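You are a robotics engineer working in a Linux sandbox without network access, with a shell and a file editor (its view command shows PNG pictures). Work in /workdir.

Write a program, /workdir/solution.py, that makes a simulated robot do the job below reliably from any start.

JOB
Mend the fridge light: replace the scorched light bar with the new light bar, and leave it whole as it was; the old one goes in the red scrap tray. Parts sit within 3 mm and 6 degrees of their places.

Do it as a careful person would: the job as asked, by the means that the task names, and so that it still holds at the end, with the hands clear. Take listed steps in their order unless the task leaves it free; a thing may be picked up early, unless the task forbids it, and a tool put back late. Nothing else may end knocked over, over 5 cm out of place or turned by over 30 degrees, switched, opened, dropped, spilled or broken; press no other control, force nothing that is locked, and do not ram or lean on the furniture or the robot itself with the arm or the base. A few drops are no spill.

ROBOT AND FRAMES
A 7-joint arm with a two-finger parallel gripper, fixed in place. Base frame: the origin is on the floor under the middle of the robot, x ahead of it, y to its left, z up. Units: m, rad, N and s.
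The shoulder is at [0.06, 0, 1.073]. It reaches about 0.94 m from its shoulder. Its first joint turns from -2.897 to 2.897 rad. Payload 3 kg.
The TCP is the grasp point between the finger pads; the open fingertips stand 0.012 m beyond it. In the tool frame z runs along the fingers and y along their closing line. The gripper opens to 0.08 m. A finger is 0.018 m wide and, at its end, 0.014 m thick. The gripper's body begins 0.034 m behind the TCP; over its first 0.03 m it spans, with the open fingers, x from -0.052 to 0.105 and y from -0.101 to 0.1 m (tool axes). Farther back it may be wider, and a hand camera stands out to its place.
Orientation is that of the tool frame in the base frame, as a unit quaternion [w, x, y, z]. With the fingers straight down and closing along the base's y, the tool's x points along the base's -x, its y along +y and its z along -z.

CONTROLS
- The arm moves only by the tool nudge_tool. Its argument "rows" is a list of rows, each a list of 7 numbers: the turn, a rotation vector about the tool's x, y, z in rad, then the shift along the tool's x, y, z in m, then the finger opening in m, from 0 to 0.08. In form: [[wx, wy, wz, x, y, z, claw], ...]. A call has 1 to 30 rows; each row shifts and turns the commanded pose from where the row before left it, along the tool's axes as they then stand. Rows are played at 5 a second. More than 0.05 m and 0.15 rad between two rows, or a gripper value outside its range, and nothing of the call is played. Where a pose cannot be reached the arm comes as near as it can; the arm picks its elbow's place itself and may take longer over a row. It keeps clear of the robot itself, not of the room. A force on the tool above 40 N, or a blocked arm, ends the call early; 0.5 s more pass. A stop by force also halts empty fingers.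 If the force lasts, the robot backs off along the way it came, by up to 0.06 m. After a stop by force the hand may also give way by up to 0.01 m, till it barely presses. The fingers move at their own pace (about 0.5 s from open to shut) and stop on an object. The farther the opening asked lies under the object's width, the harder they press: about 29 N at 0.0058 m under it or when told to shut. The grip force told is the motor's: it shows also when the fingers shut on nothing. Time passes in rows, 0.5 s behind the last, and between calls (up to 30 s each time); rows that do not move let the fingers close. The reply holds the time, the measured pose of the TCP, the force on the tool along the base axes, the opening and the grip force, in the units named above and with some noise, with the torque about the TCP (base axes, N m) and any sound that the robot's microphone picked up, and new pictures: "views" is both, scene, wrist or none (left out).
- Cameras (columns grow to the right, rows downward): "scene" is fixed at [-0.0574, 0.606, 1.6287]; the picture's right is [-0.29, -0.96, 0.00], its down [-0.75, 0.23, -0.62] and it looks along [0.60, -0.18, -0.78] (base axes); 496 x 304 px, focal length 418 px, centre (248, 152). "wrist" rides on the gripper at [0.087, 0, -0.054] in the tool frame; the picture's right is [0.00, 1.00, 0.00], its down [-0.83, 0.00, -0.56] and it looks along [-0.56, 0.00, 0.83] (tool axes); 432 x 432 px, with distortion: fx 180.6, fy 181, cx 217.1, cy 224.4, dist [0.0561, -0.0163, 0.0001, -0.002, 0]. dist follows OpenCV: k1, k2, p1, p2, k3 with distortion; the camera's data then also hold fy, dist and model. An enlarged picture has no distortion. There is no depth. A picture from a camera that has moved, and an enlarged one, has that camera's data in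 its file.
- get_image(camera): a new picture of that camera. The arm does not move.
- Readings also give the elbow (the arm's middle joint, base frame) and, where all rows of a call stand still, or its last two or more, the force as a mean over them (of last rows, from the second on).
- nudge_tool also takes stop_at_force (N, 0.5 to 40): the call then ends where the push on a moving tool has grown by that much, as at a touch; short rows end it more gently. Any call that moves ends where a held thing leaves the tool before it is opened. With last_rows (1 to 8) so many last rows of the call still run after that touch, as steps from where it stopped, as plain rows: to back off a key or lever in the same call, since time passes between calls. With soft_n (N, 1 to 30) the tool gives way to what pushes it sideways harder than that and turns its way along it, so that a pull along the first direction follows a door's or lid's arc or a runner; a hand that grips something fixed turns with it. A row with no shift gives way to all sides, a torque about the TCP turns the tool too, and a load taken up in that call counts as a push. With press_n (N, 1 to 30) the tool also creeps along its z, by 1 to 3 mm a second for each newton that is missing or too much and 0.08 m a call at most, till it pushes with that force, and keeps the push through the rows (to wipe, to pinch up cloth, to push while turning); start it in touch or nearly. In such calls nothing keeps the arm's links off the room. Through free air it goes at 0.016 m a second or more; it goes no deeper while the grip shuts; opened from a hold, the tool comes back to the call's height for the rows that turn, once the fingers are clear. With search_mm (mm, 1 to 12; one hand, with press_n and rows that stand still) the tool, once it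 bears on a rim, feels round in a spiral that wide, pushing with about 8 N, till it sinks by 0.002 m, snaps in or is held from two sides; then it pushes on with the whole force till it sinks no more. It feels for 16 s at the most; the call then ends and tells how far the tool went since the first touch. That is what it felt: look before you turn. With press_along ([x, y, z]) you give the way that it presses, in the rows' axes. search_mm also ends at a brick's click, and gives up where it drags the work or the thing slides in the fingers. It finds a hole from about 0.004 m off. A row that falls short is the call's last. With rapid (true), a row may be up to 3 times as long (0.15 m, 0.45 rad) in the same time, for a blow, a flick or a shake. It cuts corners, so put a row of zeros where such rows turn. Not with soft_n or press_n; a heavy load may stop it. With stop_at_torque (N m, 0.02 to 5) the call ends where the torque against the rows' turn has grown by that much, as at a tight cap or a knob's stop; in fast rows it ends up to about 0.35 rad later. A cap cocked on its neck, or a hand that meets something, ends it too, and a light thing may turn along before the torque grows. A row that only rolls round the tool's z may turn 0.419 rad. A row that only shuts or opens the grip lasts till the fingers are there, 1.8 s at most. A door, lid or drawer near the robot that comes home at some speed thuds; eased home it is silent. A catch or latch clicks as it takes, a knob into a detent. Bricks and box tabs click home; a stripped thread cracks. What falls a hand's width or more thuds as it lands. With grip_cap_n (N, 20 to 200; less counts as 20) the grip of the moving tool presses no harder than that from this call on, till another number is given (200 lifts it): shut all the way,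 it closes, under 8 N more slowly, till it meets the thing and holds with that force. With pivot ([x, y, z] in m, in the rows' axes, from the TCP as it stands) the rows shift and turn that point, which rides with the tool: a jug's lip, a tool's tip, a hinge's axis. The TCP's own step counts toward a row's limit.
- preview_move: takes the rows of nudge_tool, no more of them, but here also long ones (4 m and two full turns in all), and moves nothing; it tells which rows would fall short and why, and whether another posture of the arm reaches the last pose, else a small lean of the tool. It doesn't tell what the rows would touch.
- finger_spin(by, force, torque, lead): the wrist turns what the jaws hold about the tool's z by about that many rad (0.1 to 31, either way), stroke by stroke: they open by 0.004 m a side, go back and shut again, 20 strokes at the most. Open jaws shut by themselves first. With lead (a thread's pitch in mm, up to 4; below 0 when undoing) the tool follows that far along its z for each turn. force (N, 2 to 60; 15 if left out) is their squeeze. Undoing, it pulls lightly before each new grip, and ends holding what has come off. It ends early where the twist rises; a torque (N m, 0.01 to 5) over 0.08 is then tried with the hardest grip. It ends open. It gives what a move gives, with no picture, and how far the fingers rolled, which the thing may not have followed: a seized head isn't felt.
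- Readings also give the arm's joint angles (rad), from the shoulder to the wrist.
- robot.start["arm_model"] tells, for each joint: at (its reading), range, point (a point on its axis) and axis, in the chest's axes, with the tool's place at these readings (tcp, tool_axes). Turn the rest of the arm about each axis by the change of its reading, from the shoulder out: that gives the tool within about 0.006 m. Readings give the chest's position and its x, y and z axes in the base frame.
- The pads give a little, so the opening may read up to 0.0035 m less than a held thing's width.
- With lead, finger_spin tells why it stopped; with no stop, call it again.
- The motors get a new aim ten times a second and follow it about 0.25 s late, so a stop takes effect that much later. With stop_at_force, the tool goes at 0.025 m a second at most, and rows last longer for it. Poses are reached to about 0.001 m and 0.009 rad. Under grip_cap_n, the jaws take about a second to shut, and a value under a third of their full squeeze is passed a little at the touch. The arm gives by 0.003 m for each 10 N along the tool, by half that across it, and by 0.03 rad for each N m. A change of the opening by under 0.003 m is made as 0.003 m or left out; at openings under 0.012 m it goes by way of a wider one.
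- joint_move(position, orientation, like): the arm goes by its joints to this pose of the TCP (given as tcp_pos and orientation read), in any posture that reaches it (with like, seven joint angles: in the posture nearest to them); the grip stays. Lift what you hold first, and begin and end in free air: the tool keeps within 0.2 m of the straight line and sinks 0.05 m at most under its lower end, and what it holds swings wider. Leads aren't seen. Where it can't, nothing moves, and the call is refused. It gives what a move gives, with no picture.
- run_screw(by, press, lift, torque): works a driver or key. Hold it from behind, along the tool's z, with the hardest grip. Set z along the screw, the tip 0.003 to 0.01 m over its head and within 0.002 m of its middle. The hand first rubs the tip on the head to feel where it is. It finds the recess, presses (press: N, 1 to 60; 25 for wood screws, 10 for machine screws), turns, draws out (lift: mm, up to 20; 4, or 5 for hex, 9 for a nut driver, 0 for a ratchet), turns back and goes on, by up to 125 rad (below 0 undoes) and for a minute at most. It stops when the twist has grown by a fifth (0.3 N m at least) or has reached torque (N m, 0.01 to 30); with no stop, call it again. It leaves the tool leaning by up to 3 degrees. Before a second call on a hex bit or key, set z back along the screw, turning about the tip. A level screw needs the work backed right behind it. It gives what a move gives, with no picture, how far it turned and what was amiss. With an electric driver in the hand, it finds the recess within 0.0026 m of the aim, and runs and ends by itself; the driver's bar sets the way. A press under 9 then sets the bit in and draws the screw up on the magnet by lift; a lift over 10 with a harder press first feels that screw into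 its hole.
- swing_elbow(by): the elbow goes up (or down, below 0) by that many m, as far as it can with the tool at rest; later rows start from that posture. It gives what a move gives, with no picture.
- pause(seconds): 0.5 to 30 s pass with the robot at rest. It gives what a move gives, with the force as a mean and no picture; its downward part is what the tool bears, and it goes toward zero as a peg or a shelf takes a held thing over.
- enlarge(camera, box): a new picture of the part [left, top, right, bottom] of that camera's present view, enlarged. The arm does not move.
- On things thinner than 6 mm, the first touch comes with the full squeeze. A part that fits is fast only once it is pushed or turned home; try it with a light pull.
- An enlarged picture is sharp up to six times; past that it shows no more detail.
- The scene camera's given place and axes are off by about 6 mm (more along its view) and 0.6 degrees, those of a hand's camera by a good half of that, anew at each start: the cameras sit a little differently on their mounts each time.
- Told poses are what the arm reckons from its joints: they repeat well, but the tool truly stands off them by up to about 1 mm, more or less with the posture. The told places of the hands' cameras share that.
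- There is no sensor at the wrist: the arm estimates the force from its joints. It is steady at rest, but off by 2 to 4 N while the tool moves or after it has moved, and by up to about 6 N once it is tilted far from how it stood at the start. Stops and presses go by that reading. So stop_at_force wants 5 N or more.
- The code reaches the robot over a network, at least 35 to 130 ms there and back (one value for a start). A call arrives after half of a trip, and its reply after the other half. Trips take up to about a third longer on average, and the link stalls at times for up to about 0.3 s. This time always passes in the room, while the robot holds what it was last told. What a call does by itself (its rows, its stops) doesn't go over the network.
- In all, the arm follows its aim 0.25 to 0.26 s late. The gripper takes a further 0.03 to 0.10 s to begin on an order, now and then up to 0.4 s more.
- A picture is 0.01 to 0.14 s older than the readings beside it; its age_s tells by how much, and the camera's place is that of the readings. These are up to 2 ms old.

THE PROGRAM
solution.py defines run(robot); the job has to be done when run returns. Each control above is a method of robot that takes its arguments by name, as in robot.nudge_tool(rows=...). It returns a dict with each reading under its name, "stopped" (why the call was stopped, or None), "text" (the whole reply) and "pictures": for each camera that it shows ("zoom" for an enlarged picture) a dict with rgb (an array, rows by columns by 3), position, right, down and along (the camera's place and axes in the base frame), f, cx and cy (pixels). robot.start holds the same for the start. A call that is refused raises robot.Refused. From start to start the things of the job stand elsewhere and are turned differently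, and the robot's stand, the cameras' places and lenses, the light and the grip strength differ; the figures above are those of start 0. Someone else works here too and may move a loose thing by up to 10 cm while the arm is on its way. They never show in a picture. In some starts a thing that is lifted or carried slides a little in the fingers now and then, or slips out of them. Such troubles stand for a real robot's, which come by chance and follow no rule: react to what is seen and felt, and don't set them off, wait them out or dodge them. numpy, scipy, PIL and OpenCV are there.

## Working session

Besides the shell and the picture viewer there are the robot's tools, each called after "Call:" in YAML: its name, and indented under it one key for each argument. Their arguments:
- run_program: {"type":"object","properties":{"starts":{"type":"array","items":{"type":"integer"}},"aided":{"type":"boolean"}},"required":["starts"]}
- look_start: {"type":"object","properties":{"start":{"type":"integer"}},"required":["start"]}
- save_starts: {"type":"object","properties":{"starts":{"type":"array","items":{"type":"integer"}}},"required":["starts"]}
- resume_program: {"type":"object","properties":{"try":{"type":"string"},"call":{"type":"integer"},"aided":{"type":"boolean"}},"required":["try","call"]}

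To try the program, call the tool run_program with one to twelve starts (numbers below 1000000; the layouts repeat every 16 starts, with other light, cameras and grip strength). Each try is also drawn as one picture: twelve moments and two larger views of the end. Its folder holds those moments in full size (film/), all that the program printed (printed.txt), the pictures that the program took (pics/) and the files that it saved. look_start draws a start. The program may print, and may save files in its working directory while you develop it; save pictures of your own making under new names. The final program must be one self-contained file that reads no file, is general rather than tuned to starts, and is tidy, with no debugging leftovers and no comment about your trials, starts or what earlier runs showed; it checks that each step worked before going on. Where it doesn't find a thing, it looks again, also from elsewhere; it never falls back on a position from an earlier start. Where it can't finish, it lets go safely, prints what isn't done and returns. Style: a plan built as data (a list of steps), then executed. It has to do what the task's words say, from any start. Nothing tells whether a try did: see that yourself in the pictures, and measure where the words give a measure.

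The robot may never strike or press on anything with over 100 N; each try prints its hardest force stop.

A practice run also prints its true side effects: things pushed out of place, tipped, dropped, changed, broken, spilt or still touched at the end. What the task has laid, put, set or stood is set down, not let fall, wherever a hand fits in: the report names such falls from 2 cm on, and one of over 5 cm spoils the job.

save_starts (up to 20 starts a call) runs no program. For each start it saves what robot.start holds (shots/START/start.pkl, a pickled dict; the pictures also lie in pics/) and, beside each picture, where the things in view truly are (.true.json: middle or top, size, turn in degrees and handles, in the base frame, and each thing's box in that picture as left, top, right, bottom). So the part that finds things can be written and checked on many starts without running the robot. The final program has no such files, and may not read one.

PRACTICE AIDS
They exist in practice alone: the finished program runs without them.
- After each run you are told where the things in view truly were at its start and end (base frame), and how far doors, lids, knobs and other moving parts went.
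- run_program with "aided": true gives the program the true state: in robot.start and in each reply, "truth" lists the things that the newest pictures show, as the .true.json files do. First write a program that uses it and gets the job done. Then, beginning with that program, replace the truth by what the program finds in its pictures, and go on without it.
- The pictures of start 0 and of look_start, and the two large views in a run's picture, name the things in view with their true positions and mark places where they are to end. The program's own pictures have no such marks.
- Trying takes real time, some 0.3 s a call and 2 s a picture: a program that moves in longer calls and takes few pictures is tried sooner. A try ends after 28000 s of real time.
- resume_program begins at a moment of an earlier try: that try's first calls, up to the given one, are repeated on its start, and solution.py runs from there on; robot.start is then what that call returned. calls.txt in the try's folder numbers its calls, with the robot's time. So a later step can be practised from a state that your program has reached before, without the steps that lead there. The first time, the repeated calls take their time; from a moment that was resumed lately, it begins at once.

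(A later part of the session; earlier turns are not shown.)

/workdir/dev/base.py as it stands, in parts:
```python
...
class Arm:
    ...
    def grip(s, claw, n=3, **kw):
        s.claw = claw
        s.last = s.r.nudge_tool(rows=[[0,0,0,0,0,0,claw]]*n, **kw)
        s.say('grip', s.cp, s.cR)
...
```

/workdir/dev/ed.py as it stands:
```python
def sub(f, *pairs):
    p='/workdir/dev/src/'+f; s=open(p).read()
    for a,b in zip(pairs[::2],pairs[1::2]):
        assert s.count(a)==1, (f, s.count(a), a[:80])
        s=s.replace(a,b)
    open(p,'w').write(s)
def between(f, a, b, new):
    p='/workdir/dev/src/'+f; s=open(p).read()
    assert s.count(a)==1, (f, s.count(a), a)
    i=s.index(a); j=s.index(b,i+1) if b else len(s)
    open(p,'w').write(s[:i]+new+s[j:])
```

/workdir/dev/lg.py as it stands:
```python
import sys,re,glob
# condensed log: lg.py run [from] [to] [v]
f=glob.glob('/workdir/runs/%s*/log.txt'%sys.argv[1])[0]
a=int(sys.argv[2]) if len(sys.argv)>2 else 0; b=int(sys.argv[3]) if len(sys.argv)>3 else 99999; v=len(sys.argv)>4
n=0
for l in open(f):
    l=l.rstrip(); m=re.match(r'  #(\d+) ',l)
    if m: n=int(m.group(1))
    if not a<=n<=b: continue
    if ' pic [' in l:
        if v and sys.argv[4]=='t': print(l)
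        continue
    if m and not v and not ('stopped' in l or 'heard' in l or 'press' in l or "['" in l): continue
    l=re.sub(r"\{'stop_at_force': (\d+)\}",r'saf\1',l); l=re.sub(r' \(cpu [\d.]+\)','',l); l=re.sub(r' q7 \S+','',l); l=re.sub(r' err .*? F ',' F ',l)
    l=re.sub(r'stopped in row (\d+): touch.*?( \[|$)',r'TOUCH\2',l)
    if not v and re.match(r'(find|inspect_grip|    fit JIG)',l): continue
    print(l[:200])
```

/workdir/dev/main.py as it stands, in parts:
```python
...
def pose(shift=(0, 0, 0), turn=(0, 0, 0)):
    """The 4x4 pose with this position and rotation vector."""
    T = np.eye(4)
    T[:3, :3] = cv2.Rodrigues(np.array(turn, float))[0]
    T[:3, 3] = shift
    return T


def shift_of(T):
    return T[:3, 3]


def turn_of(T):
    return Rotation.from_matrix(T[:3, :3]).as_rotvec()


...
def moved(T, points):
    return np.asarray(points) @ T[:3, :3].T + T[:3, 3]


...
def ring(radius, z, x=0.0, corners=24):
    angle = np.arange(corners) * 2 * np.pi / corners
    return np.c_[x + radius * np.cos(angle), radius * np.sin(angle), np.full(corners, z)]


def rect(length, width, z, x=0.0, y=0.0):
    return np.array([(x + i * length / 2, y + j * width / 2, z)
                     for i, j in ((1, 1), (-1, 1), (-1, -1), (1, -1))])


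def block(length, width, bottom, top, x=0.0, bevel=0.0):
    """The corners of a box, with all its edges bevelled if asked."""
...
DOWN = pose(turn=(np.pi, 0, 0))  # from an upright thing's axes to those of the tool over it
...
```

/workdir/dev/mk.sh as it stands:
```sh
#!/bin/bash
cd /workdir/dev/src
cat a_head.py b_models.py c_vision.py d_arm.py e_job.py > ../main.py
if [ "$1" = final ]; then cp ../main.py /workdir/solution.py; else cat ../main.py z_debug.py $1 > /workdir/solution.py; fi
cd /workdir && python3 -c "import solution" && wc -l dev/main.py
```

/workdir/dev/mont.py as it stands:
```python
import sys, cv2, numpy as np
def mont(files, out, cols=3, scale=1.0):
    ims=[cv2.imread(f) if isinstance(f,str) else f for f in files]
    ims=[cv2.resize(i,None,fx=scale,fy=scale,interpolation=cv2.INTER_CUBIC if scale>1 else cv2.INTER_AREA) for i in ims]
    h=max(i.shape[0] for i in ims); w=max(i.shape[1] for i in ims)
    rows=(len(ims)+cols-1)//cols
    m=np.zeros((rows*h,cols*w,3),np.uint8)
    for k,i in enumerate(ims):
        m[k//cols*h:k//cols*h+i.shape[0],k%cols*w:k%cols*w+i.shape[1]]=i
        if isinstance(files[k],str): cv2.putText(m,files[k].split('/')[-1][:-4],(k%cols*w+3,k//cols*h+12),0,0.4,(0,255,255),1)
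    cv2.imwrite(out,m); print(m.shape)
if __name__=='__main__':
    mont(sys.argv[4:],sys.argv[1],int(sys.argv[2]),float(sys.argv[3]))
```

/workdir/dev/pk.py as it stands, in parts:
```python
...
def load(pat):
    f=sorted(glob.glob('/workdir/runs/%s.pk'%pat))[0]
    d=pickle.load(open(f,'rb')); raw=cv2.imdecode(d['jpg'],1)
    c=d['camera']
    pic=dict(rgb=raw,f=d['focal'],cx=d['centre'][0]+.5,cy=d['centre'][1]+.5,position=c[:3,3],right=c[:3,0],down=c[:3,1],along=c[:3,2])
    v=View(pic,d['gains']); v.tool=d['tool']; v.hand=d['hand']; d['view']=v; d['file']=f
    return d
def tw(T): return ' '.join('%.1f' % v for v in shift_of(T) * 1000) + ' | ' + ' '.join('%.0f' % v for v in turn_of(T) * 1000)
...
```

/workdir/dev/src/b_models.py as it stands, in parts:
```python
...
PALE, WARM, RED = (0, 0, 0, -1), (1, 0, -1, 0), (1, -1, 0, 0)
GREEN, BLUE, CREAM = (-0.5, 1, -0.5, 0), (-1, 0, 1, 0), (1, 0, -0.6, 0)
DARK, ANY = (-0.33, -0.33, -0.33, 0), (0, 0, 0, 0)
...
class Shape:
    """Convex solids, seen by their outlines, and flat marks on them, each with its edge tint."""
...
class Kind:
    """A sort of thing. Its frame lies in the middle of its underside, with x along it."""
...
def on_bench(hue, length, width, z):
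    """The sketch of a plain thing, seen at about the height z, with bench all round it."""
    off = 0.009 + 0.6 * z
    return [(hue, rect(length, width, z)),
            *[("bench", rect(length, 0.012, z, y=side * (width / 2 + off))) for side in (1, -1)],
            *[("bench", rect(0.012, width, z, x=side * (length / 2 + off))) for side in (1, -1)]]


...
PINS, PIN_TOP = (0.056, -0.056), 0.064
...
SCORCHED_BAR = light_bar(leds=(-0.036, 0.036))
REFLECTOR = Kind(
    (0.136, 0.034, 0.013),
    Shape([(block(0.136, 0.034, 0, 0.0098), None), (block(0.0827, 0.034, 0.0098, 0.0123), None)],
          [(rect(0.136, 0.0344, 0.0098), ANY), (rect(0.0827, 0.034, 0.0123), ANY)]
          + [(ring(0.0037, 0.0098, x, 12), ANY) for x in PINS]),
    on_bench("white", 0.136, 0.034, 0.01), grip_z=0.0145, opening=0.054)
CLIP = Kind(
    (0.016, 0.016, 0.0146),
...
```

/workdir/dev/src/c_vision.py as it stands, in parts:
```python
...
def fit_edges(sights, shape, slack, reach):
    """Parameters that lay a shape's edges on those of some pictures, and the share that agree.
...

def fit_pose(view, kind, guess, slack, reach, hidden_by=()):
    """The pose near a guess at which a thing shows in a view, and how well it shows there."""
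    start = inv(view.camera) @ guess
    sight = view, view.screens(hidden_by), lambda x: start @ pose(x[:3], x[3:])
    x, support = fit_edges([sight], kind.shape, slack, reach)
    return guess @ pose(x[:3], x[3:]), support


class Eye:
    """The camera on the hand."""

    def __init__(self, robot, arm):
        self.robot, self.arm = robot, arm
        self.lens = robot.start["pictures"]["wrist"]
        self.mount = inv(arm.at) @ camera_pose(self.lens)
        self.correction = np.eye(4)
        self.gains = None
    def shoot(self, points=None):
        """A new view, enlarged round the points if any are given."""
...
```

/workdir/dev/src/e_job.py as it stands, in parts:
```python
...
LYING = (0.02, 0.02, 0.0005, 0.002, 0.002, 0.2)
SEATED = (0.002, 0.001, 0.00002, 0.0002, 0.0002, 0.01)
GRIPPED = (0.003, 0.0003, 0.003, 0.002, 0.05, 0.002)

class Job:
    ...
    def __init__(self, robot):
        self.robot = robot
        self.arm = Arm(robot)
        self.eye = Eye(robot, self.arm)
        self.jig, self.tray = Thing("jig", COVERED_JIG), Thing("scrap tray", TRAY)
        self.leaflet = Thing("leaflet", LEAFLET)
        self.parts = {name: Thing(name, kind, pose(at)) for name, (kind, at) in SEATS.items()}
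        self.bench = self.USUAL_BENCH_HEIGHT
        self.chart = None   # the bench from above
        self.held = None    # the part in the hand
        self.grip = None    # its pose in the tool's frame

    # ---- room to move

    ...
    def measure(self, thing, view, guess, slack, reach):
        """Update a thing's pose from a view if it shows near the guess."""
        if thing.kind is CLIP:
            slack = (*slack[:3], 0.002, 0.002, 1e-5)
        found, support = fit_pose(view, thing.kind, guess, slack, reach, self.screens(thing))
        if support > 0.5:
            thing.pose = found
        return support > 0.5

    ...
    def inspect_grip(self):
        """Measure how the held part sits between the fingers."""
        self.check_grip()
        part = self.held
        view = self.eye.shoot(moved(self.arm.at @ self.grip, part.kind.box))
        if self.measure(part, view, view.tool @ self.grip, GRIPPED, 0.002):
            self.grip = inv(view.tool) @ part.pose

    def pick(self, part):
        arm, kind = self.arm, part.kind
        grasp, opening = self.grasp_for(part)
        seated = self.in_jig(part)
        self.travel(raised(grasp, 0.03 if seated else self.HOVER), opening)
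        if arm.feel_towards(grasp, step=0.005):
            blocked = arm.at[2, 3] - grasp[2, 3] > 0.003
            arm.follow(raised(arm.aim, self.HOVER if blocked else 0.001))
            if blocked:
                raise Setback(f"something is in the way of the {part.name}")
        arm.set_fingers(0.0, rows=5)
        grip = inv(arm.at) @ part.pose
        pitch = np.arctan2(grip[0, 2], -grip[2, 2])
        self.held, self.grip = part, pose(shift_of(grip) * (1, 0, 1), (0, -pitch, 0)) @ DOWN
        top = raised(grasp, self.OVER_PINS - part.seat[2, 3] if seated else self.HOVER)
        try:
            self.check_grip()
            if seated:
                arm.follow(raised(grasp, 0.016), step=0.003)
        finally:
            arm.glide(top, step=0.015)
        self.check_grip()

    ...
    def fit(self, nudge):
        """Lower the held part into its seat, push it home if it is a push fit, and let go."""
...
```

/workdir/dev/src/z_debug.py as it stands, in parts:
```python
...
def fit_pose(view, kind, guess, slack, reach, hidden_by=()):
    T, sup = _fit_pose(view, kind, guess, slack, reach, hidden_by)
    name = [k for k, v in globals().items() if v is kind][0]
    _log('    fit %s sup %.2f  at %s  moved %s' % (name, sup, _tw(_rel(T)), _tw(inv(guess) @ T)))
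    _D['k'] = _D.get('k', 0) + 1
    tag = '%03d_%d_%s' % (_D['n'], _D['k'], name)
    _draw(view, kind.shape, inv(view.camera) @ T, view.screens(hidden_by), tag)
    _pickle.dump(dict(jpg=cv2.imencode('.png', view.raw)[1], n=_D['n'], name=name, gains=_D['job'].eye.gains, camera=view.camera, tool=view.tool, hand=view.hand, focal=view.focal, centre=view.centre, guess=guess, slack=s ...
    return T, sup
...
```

View /workdir/pics/m1.png

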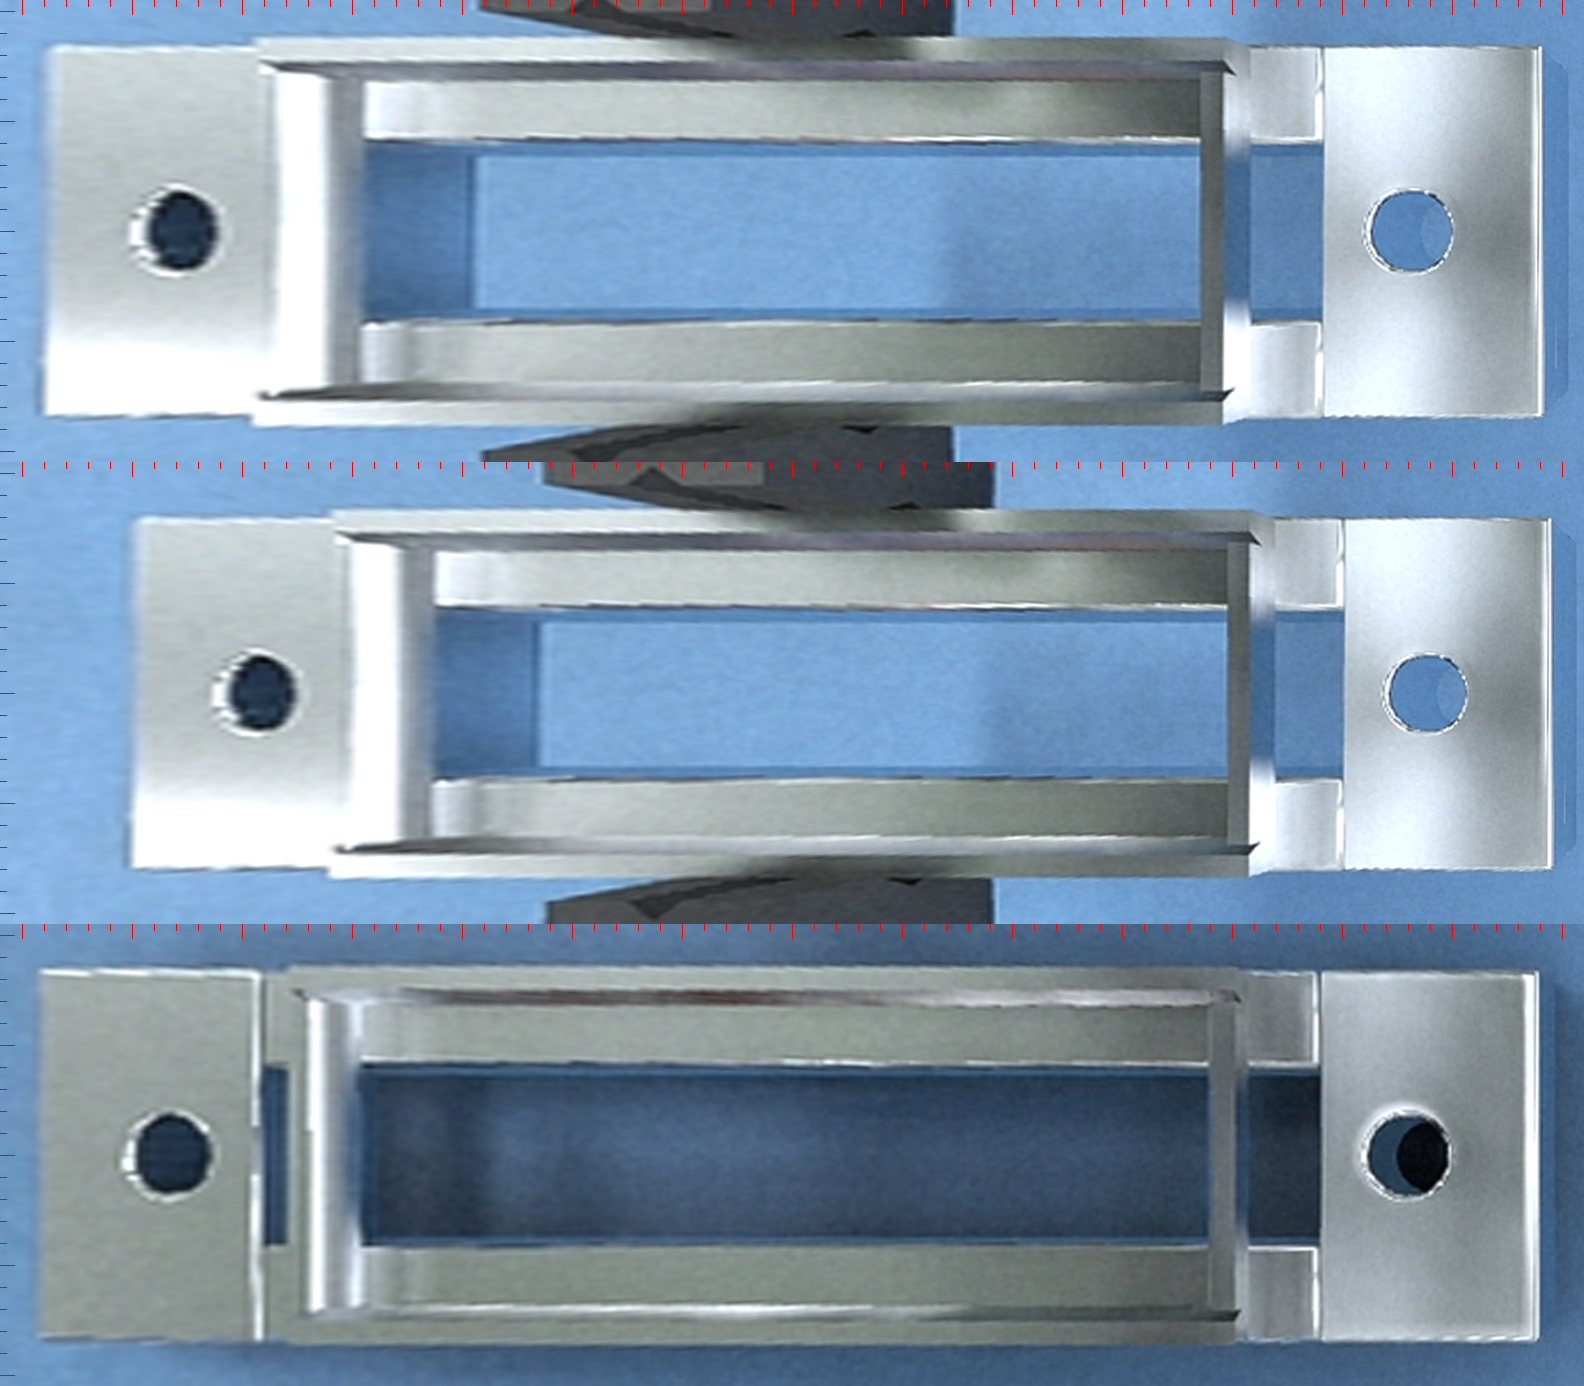

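```bash
cd /workdir && python3 - <<'E'
import sys; sys.path.insert(0,'dev')
from pk import *
G=(0.003,0.00002,0.003,0.0002,0.05,0.0002)
fs=[f for f in sorted(glob.glob('runs/010_start5/fit/*REFL*.pk'))]
fence=[(block(0.003,0.033,0.01,0.013,x),None) for x in(-.04,.04)]+[(block(0.083,0.003,0.01,0.013)+(0,y,0),None) for y in(-.015,.015)]
for name,marks in dict(a=[(rect(.136,.0338,.01),ANY),(rect(.083,.033,.013),ANY),(rect(.096,.016,.01),ANY)]+[(ring(.0037,.01,x,12),ANY) for x in PINS],
   b=[(rect(.136,.0338,.01),ANY),(rect(.083,.033,.013),ANY),(rect(.096,.016,.01),ANY),(rect(.079,.0288,.013),ANY)]+[(ring(.0037,.01,x,16),ANY) for x in PINS]).items():
  M.REFLECTOR.shape=Shape([(block(.136,.034,0,.01),None)]+fence,marks); print(name)
  for f in fs:
    d=load(f[5:-3])
    if d['slack']==GRIPPED:
        g=inv(d['tool'])@d['guess']; g[1,3]=-0.00032
        out=[]
        for dx,dz,dp in [(0,0,0),(.002,0,0),(0,.002,0),(-.002,-.001,.03),(0,-.002,0)]:
            T,s=fit_pose(d['view'],getattr(M,d['name']),d['tool']@g@pose((dx,0,dz),(0,dp,0)),G,0.002,d['hidden'])
            e=inv(inv(d['tool'])@T)@DOWN; out.append('%.2f %5.1f %5.1f %3.0f'%(s,e[0,3]*1e3,e[2,3]*1e3,turn_of(e)[1]*1e3))
        print(f[20:-3].ljust(20),' | '.join(out))
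    else:
        S=d['slack'][0]==0.001
        T,s=fit_pose(d['view'],REFLECTOR,d['jig']@pose((0,0,.046)) if S else d['guess'],SEATED if S else LYING,d['reach'],d['hidden']); print('   S %.2f'%s,tw(inv(d['jig'])@T))
E
```

```text
a
   S 0.80 -0.2 -0.3 46.0 | -0 -0 2
083_23_REFLECTOR     0.89  -0.8  14.4   3 | 0.79  -3.1  14.0  -6 | 0.88  -0.7  13.4 -23 | 0.89  -0.7  14.4   3 | 0.66  -0.9  15.3  31
   S 0.93 -225.4 -61.0 0.6 | -0 -1 -1
   S 0.94 -225.3 -60.9 0.8 | -0 -3 -1
132_37_REFLECTOR     0.84   0.0  15.6   6 | 0.70  -2.5  15.1  -2 | 0.84   0.0  15.6   6 | 0.84   0.0  15.6   6 | 0.67  -0.0  16.5  28
   S 0.71 -0.5 0.3 46.0 | 0 -0 2
   S 0.75 -0.5 0.3 46.0 | 0 -0 2
148_42_REFLECTOR     0.65   0.8  15.8   4 | 0.81  -0.1  15.8   2 | 0.62   0.8  14.8 -14 | 0.66   0.8  15.8   4 | 0.82  -0.1  15.8   1
   S 0.78 -0.0 -0.4 46.0 | -0 -0 2
   S 0.80 -0.0 -0.4 46.0 | -0 0 1
163_47_REFLECTOR     0.64   1.5  16.5   3 | 0.80   0.5  16.4  -1 | 0.62   1.5  15.4 -18 | 0.61   1.5  15.4 -18 | 0.80   0.5  16.4  -2
   S 0.67 0.1 -0.3 46.0 | -0 0 1
   S 0.64 0.2 -0.4 46.0 | -0 0 1
178_52_REFLECTOR     0.64   1.4  16.4   4 | 0.79   0.5  16.3  -1 | 0.64   1.4  15.3 -16 | 0.62   1.4  15.4 -16 | 0.79   0.5  16.3  -1
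   S 0.65 0.2 0.1 46.0 | 0 0 -6
b
   S 0.79 -0.2 -0.3 46.0 | -0 -0 2
083_23_REFLECTOR     0.84  -0.8  14.1  -3 | 0.74  -3.2  13.8  -3 | 0.84  -0.8  14.1  -3 | 0.84  -0.8  14.1  -3 | 0.64  -0.9  14.9  23
   S 0.86 -225.4 -61.0 0.9 | -0 -1 -0
   S 0.89 -225.4 -60.9 1.0 | -0 -3 -0
132_37_REFLECTOR     0.77   0.0  15.3  -0 | 0.69  -2.5  15.0  -0 | 0.76   0.0  15.3  -0 | 0.76   0.0  15.3  -0 | 0.60  -0.0  16.1  19
   S 0.79 -0.5 0.2 46.0 | 0 -0 4
   S 0.78 -0.5 0.3 46.0 | 0 -0 2
148_42_REFLECTOR     0.77  -0.2  15.6  -2 | 0.77  -0.2  15.6  -2 | 0.59   0.8  14.8 -14 | 0.76  -0.2  15.6  -2 | 0.77  -0.2  15.6  -2
   S 0.79 -0.0 -0.4 46.0 | -0 -0 2
   S 0.81 -0.0 -0.4 46.0 | -0 0 2
163_47_REFLECTOR     0.58   1.3  16.0   8 | 0.76   0.5  16.2  -4 | 0.58   1.5  15.4 -17 | 0.58   1.5  15.4 -17 | 0.76   0.5  16.2  -4
   S 0.75 0.1 0.6 46.0 | -0 0 1
   S 0.72 0.1 0.4 46.0 | 0 0 0
178_52_REFLECTOR     0.58   1.2  15.9   9 | 0.77   0.4  16.1  -3 | 0.37  -0.6  13.3  57 | 0.58   1.4  15.3 -16 | 0.77   0.4  16.1  -3
   S 0.76 0.2 -0.7 46.0 | 0 0 3
```

```bash
cd /workdir && PYTHONPATH=dev python3 - <<'E'
from ed import *
between('b_models.py','REFLECTOR = Kind(','CLIP = Kind(','''REFLECTOR_FENCE = [*[block(0.003, 0.033, 0.01, 0.013, x) for x in (-0.04, 0.04)],
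                   *[block(0.083, 0.003, 0.01, 0.013) + (0, y, 0) for y in (-0.015, 0.015)]]
REFLECTOR_RIMS = [rect(0.136, 0.0338, 0.01), rect(0.096, 0.016, 0.01), rect(0.083, 0.033, 0.013),
                  *[ring(0.0037, 0.01, x, 12) for x in PINS]]
REFLECTOR = Kind(
    (0.136, 0.034, 0.013),
    Shape([(solid, None) for solid in (block(0.136, 0.034, 0, 0.01), *REFLECTOR_FENCE)],
          [(rim, ANY) for rim in REFLECTOR_RIMS]),
    on_bench("white", 0.136, 0.034, 0.01), grip_z=0.0145, opening=0.054)
''')
sub('b_models.py','(1, 0, -0.6, 0)','(1, 0, -0.85, 0)')
sub('e_job.py','GRIPPED = (0.003, 0.0003, 0.003, 0.002, 0.05, 0.002)','GRIPPED = (0.003, 0.00002, 0.003, 0.0002, 0.05, 0.0002)',
'''        view = self.eye.shoot(moved(self.arm.at @ self.grip, part.kind.box))
        if self.measure(part, view, view.tool @ self.grip, GRIPPED, 0.002):
            self.grip = inv(view.tool) @ part.pose
''','''        view = self.eye.shoot(moved(self.arm.at @ self.grip, part.kind.box))
        slack = GRIPPED if self.off_centre else (GRIPPED[0], 0.0005, *GRIPPED[2:])
        starts = [view.tool @ self.grip @ pose((x, 0, z)) for x, z in
                  ((0, 0), (0.0012, 0), (-0.0012, 0), (0, 0.0012), (0, -0.0012))]
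        if self.measure(part, view, starts, slack, 0.002):
            self.grip = inv(view.tool) @ part.pose
            self.off_centre = self.off_centre or self.grip[1, 3]
''',
'''        self.grip = None    # its pose in the tool's frame
''','''        self.grip = None    # its pose in the tool's frame
        self.off_centre = 0.0  # how far to one side the camera shows a part between the fingers
''',
'''        self.held, self.grip = part, pose(shift_of(grip) * (1, 0, 1), (0, -pitch, 0)) @ DOWN
''','''        self.grip = pose((grip[0, 3], self.off_centre, grip[2, 3]), (0, -pitch, 0)) @ DOWN
        self.held = part
''',
'''        found, support = fit_pose(view, thing.kind, guess, slack, reach, self.screens(thing))
''','''        found, support = fit_pose(view, thing.kind, guess, slack, reach, self.screens(thing))
''')
between('c_vision.py','def fit_pose(','class Eye','''def fit_pose(view, kind, guesses, slack, reach, hidden_by=()):
    """The pose near one of the guesses at which a thing shows best in a view, and how well."""
    screens, fits = view.screens(hidden_by), []
    for guess in np.reshape(guesses, (-1, 4, 4)):
        start = inv(view.camera) @ guess
        x, support = fit_edges([(view, screens, lambda x: start @ pose(x[:3], x[3:]))],
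                               kind.shape, slack, reach)
        fits.append((guess @ pose(x[:3], x[3:]), support))
        if support > 0.95:
            break
    return max(fits, key=lambda fit: fit[1])


''')
sub('z_debug.py',"    name = [k for k, v in globals().items() if v is kind][0]\n","    name = [k for k, v in globals().items() if v is kind][0]; guess = np.reshape(guess, (-1, 4, 4))[0]\n")
E
dev/mk.sh
```

```text
1059 dev/main.py
```

Call:
run_program:
  starts: [0,1,3,9]
  aided: true

```text
start 0: the program ran to its end; ended at 310 s after 219 calls; force stops 0; side effects: none; picture: runs/011_start0/film.png
truly, at the start (base frame, m): new light bar middle [0.74, 0.565, 0.746], turned 85.0 degrees; reflector middle [0.414, 0.626, 0.792], turned -45.0 degrees; diffuser middle [0.414, 0.626, 0.802], turned -45.0 degrees; push clip middle [0.374, 0.665, 0.804], turned -45.0 degrees; push clip middle [0.453, 0.586, 0.804], turned -45.0 degrees; light cover middle [0.414, 0.626, 0.795], turned -45.0 degrees; red scrap tray top [0.502, 0.373, 0.744], turned -63.0 degrees; scrap tray middle [0.502, 0.373, 0.752], turned -63.0 degrees
truly, at the end (base frame, m): new light bar middle [0.414, 0.626, 0.78], turned 135.0 degrees; reflector middle [0.414, 0.625, 0.792], turned -45.0 degrees; diffuser middle [0.414, 0.625, 0.802], turned -45.0 degrees; push clip middle [0.374, 0.665, 0.804], turned -44.0 degrees; push clip middle [0.453, 0.586, 0.804], turned -46.0 degrees; light cover middle [0.414, 0.626, 0.795], turned -45.0 degrees; scorched light bar middle [0.503, 0.373, 0.75], turned -63.0 degrees; red scrap tray top [0.503, 0.373, 0.744], turned -63.0 degrees; scrap tray middle [0.503, 0.373, 0.752], turned -63.0 degrees; leaflet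 middle [0.581, 0.82, 0.873], turned -32.0 degrees
calls 219 pics 51

start 1: the program ran to its end; ended at 320 s after 222 calls; force stops 0; side effects: none; picture: runs/011_start1/film.png
truly, at the start (base frame, m): new light bar middle [0.353, 0.588, 0.746], turned 34.0 degrees; reflector middle [0.272, 0.697, 0.792], turned -45.0 degrees; diffuser middle [0.272, 0.697, 0.802], turned -45.0 degrees; push clip middle [0.312, 0.657, 0.804], turned -45.0 degrees; light cover middle [0.272, 0.697, 0.795], turned -45.0 degrees; scorched light bar middle [0.272, 0.697, 0.78], turned -45.0 degrees; red scrap tray top [0.603, 0.637, 0.744], turned -1.0 degrees
truly, at the end (base frame, m): new light bar middle [0.272, 0.697, 0.78], turned 135.0 degrees; reflector middle [0.273, 0.697, 0.792], turned -45.0 degrees; diffuser middle [0.273, 0.696, 0.802], turned -45.0 degrees; push clip middle [0.232, 0.736, 0.804], turned -47.0 degrees; push clip middle [0.312, 0.657, 0.804], turned -45.0 degrees; light cover middle [0.272, 0.697, 0.795], turned -45.0 degrees; scorched light bar middle [0.591, 0.627, 0.75], turned 179.0 degrees; red scrap tray top [0.603, 0.637, 0.744], turned -1.0 degrees
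calls 222 pics 54

start 3: the program ran to its end; ended at 296 s after 216 calls; force stops 0; side effects: none; picture: runs/011_start3/film.png
truly, at the start (base frame, m): new light bar middle [0.82, 0.13, 0.746], turned -174.0 degrees; reflector middle [0.635, 0.45, 0.792], turned -90.0 degrees; diffuser middle [0.635, 0.45, 0.802], turned -90.0 degrees; push clip middle [0.635, 0.506, 0.804], turned -90.0 degrees; push clip middle [0.635, 0.394, 0.804], turned -90.0 degrees; light cover middle [0.635, 0.45, 0.795], turned -90.0 degrees; scorched light bar middle [0.635, 0.45, 0.78], turned -90.0 degrees; red scrap tray top [0.598, 0.107, 0.744], turned -70.0 degrees; scrap tray middle [0.598, 0.107, 0.752], turned -70.0 degrees
truly, at the end (base frame, m): new light bar middle [0.635, 0.45, 0.78], turned -90.0 degrees; reflector middle [0.636, 0.449, 0.792], turned -90.0 degrees; diffuser middle [0.636, 0.45, 0.802], turned -90.0 degrees; push clip middle [0.635, 0.506, 0.804], turned -92.0 degrees; push clip middle [0.635, 0.394, 0.804], turned -91.0 degrees; light cover middle [0.635, 0.45, 0.795], turned -90.0 degrees; scorched light bar middle [0.599, 0.106, 0.75], turned -70.0 degrees; red scrap tray top [0.598, 0.107, 0.744], turned -70.0 degrees; leaflet middle [0.887, 0.422, 0.873], turned -75.0 degrees
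calls 216 pics 50 ['the reflector does not go into its seat', 'the reflector does not go into its seat']

start 9: the program ran to its end; ended at 11 s after 8 calls; force stops 0; side effects: none; picture: runs/011_start9/film.png
truly, at the start (base frame, m): new light bar middle [0.307, 0.55, 0.746], turned -134.0 degrees; reflector middle [0.307, 0.732, 0.792], turned -45.0 degrees; diffuser middle [0.307, 0.732, 0.802], turned -45.0 degrees; push clip middle [0.268, 0.772, 0.804], turned -45.0 degrees; light cover middle [0.307, 0.732, 0.795], turned -45.0 degrees; red scrap tray top [0.543, 0.554, 0.744], turned 119.0 degrees
truly, at the end (base frame, m): new light bar middle [0.307, 0.55, 0.746], turned -134.0 degrees; reflector middle [0.307, 0.732, 0.792], turned -45.0 degrees; diffuser middle [0.307, 0.732, 0.802], turned -45.0 degrees; push clip middle [0.268, 0.772, 0.804], turned -45.0 degrees; push clip middle [0.347, 0.692, 0.804], turned -45.0 degrees; light cover middle [0.307, 0.732, 0.795], turned -45.0 degrees; scorched light bar middle [0.307, 0.732, 0.78], turned -45.0 degrees; red scrap tray top [0.543, 0.554, 0.744], turned 119.0 degrees; scrap tray middle [0.543, 0.554, 0.752], turned 119.0 degrees
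Stopped: there is no clear way for the hand.
Not done: find the light, the tray and the new bar; take the cover off; take the diffuser out; pull the first clip; pull the second clip; lift the reflector off; lay the scorched bar in the scrap tray; set the new bar on the pins; put the reflector back; push the second clip home; push the first clip home; put the diffuser back; snap the cover on.
calls 8 pics 6 ['there is no clear way for the hand']
```

```bash
cd /workdir && python3 dev/lg.py 011_start9 0 300 v | cut -c1-170; grep -n -B9 -A3 '!!' runs/011_start3/log.txt | grep -v ' pic ' | sed 's/ err .* F / F /' | cut -c1-170; python3 dev/mont.py pics/m1.png 4 1 $(ls runs/011_start[013]/fit/*NEW_BAR.jpg)
```

```text
hunt
  #1 t2.6 n10  at 377.1 379.9 1100.3 | 5 -2 -2259  F [1.3, -0.5, 1.1] w79.9/80 g0
    matches white [[0.373, 0.526, 0.849, 0.6], [0.343, 0.316, 0.732, 2.3], [0.169, 0.273, 0.812, 1.4], [0.098, 0.436, 0.844, 2.6]]
    fit COVERED_JIG sup 0.36  at 532.5 875.0 729.2 | -0 0 630  moved 19.9 17.4 -10.8 | 0 0 30
    fit COVERED_JIG sup 0.91  at 309.7 735.0 739.1 | -1 0 2363  moved 6.6 2.5 -0.9 | -0 1 63
    matches white [[0.363, 0.478, 0.779, 0.56], [0.281, 0.736, 0.227, 4.06], [0.232, 0.291, 0.722, 5.04], [0.196, 0.551, 0.154, 2.24]]
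    fit LEAFLET sup 0.43  at -99.0 -148.4 0.8 | 1 -1 -1735  moved 0.7 -10.1 -0.0 | 0 -0 68
    fit LEAFLET sup 0.65  at -650.7 62.3 0.2 | -1 -1 1567  moved -1.3 -9.6 -0.0 | 0 0 -130
calibrate
!! Setback there is no clear way for the hand
withdraw
  #8 t11.3 n7  at 43.3 -89.5 360.2 | 4 -3 -1120  F [-0.5, -1.3, 0.3] w79.9/80 g0
232-  #133 t196.1 n9  at -0.5 0.2 92.5 | 1 1 3  F [0.7, -1.9, -0.1] w33.1/0 g32 q7 -0.75  
233-inspect_grip (cpu 18.9)
235-    fit REFLECTOR sup 0.87  at -1.7 0.3 78.2 | 4 23 3  moved -1.5 -0.0 0.2 | 0 25 -0
236-   grip 1.2 0.3 14.3 | -0 -21 0
237-  #135 t197.2 n1  at 1.1 0.2 82.8 | 3 -23 5  F [0.8, 0.1, 0.1] w33.1/0 g32 q7 -0.74  
238-  #136 t198.8 n5 {'stop_at_force': 6} at 0.8 0.0 64.2 | 3 -23 5  F [-0.3, 0.2, -0.2] w33.1/0 g32 q7 -0.74  
239-  #137 t200.2 n6 {'stop_at_force': 6} at 1.0 0.1 61.8 | 0 -17 3  F [0.2, -0.7, 0.6] w33.1/0 g32 q7 -0.74 stopped in row 4: the force on the tool changed by as much a 
240-  #138 t201.5 n4  at 1.2 0.2 92.1 | 0 -28 5  F [-0.2, -1.1, -0.6] w33.1/0 g32 q7 -0.74  
241:!! Setback the reflector does not go into its seat
242-fit (cpu 19.2)
243-  #139 t202.3 n1  at 1.2 0.6 92.5 | 0 -28 5  F [0.3, -1.1, 0.2] w33.1/0 g32 q7 -0.74  
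244-inspect_grip (cpu 19.2)
246-    fit REFLECTOR sup 0.87  at 0.3 0.9 78.2 | 2 -4 3  moved -0.0 -0.0 -0.0 | 0 2 -0
247-   grip 1.3 0.3 14.3 | -0 -23 0
248-  #141 t203.3 n1  at 1.3 0.4 82.3 | 7 -21 -4  F [0.1, -0.4, -0.2] w33.1/0 g32 q7 -0.73  
249-  #142 t204.5 n5 {'stop_at_force': 6} at 1.1 0.6 78.7 | 1 -18 -4  F [1.2, -0.8, -0.6] w33.1/0 g32 q7 -0.74 stopped in row 3: the force on the tool changed by as much 
250-  #143 t205.5 n2  at 1.2 0.7 93.3 | -3 -23 -5  F [-0.1, -0.8, 0.2] w33.1/0 g32 q7 -0.74  
251:!! Setback the reflector does not go into its seat
252-fit (cpu 19.4)
253-  #144 t206.3 n1  at 1.2 0.8 93.2 | -3 -23 -4  F [-0.3, -0.9, 0.1] w33.1/0 g32 q7 -0.74  
254-inspect_grip (cpu 19.4)
(2160, 1728, 3)
```

View /workdir/pics/m1.png

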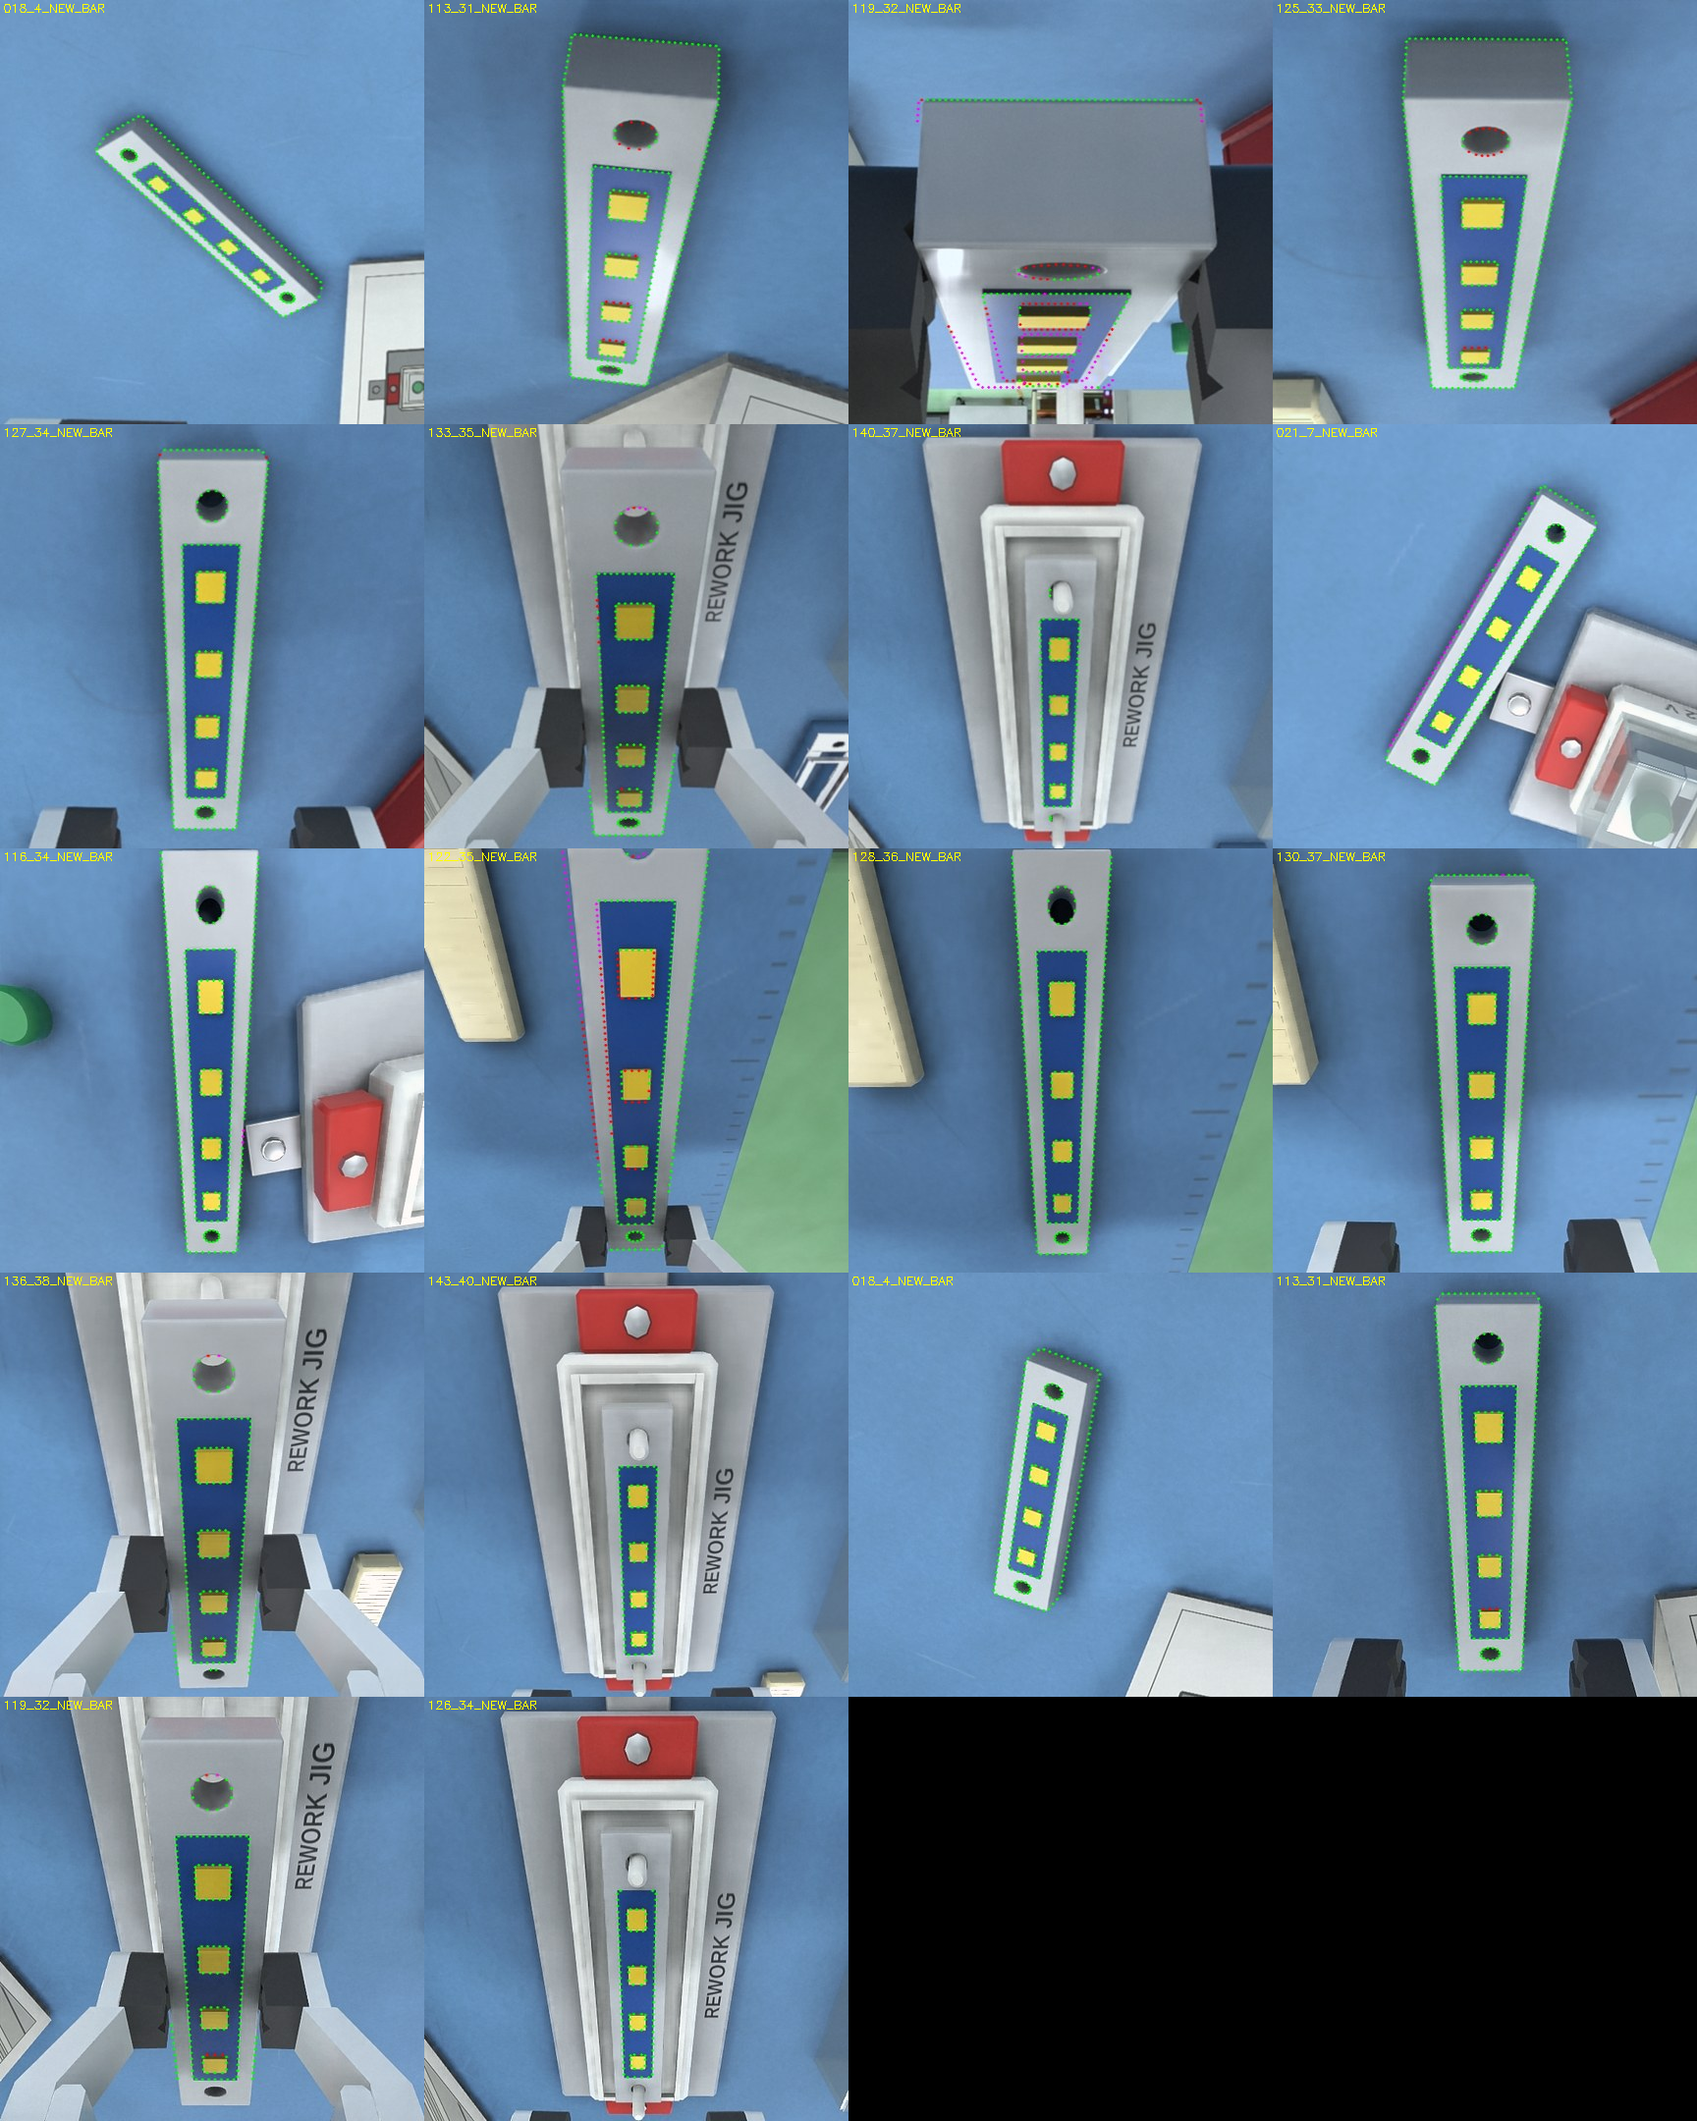

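```bash
cd /workdir && python3 dev/mont.py pics/m1.png 4 1 runs/011_start9/fit/*.jpg runs/011_start3/fit/13[34]*REFL*.jpg runs/011_start3/fit/*LEAF*.jpg runs/011_start1/fit/*LEAF*.jpg; grep -h LEAF runs/011_start*/log.txt; ls runs/011_start9/pics
```

```text
(1296, 1728, 3)
    fit LEAFLET sup 0.87  at 6.4 -169.1 -4.9 | 1 0 -2910  moved 1.7 -4.7 -0.0 | -0 0 -11
    fit LEAFLET sup 0.85  at -0.7 163.9 -0.0 | -0 0 230  moved 10.8 -0.1 -0.0 | -0 0 58
    fit LEAFLET sup 0.50  at -72.9 -139.3 1.7 | 1 -0 -1871  moved 0.0 -2.3 -0.0 | 0 -0 8
    fit LEAFLET sup 0.07  at 53.9 -267.7 1.7 | 2 -0 -2099  moved -18.1 1.0 -0.0 | -0 0 -10
    fit LEAFLET sup 0.10  at -18.1 27.4 1.8 | -1 -1 2622  moved -0.0 -2.1 -0.0 | 0 0 -49
    fit LEAFLET sup 0.05  at 108.3 -84.9 1.9 | 1 -1 -151  moved -0.1 -1.0 0.0 | 0 -0 -22
    fit LEAFLET sup 0.78  at -124.9 197.2 -0.0 | 0 0 -301  moved 3.8 -3.4 -0.0 | -0 0 20
    fit LEAFLET sup 0.85  at -58.9 -153.7 7.1 | -0 -2 -2881  moved 5.5 -3.4 -0.0 | -0 0 3
    fit LEAFLET sup 0.86  at 54.9 162.2 0.0 | -0 -0 264  moved 2.5 -0.9 0.0 | -0 -0 5
    fit LEAFLET sup 0.43  at -99.0 -148.4 0.8 | 1 -1 -1735  moved 0.7 -10.1 -0.0 | 0 -0 68
    fit LEAFLET sup 0.65  at -650.7 62.3 0.2 | -1 -1 1567  moved -1.3 -9.6 -0.0 | 0 0 -130
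000_scene.json
000_scene.png
000_wrist.json
000_wrist.png
002_zoom.json
002_zoom.png
003_zoom.json
003_zoom.png
004_zoom.json
004_zoom.png
005_zoom.json
005_zoom.png
007_zoom.json
007_zoom.png
008_zoom.json
008_zoom.png
```

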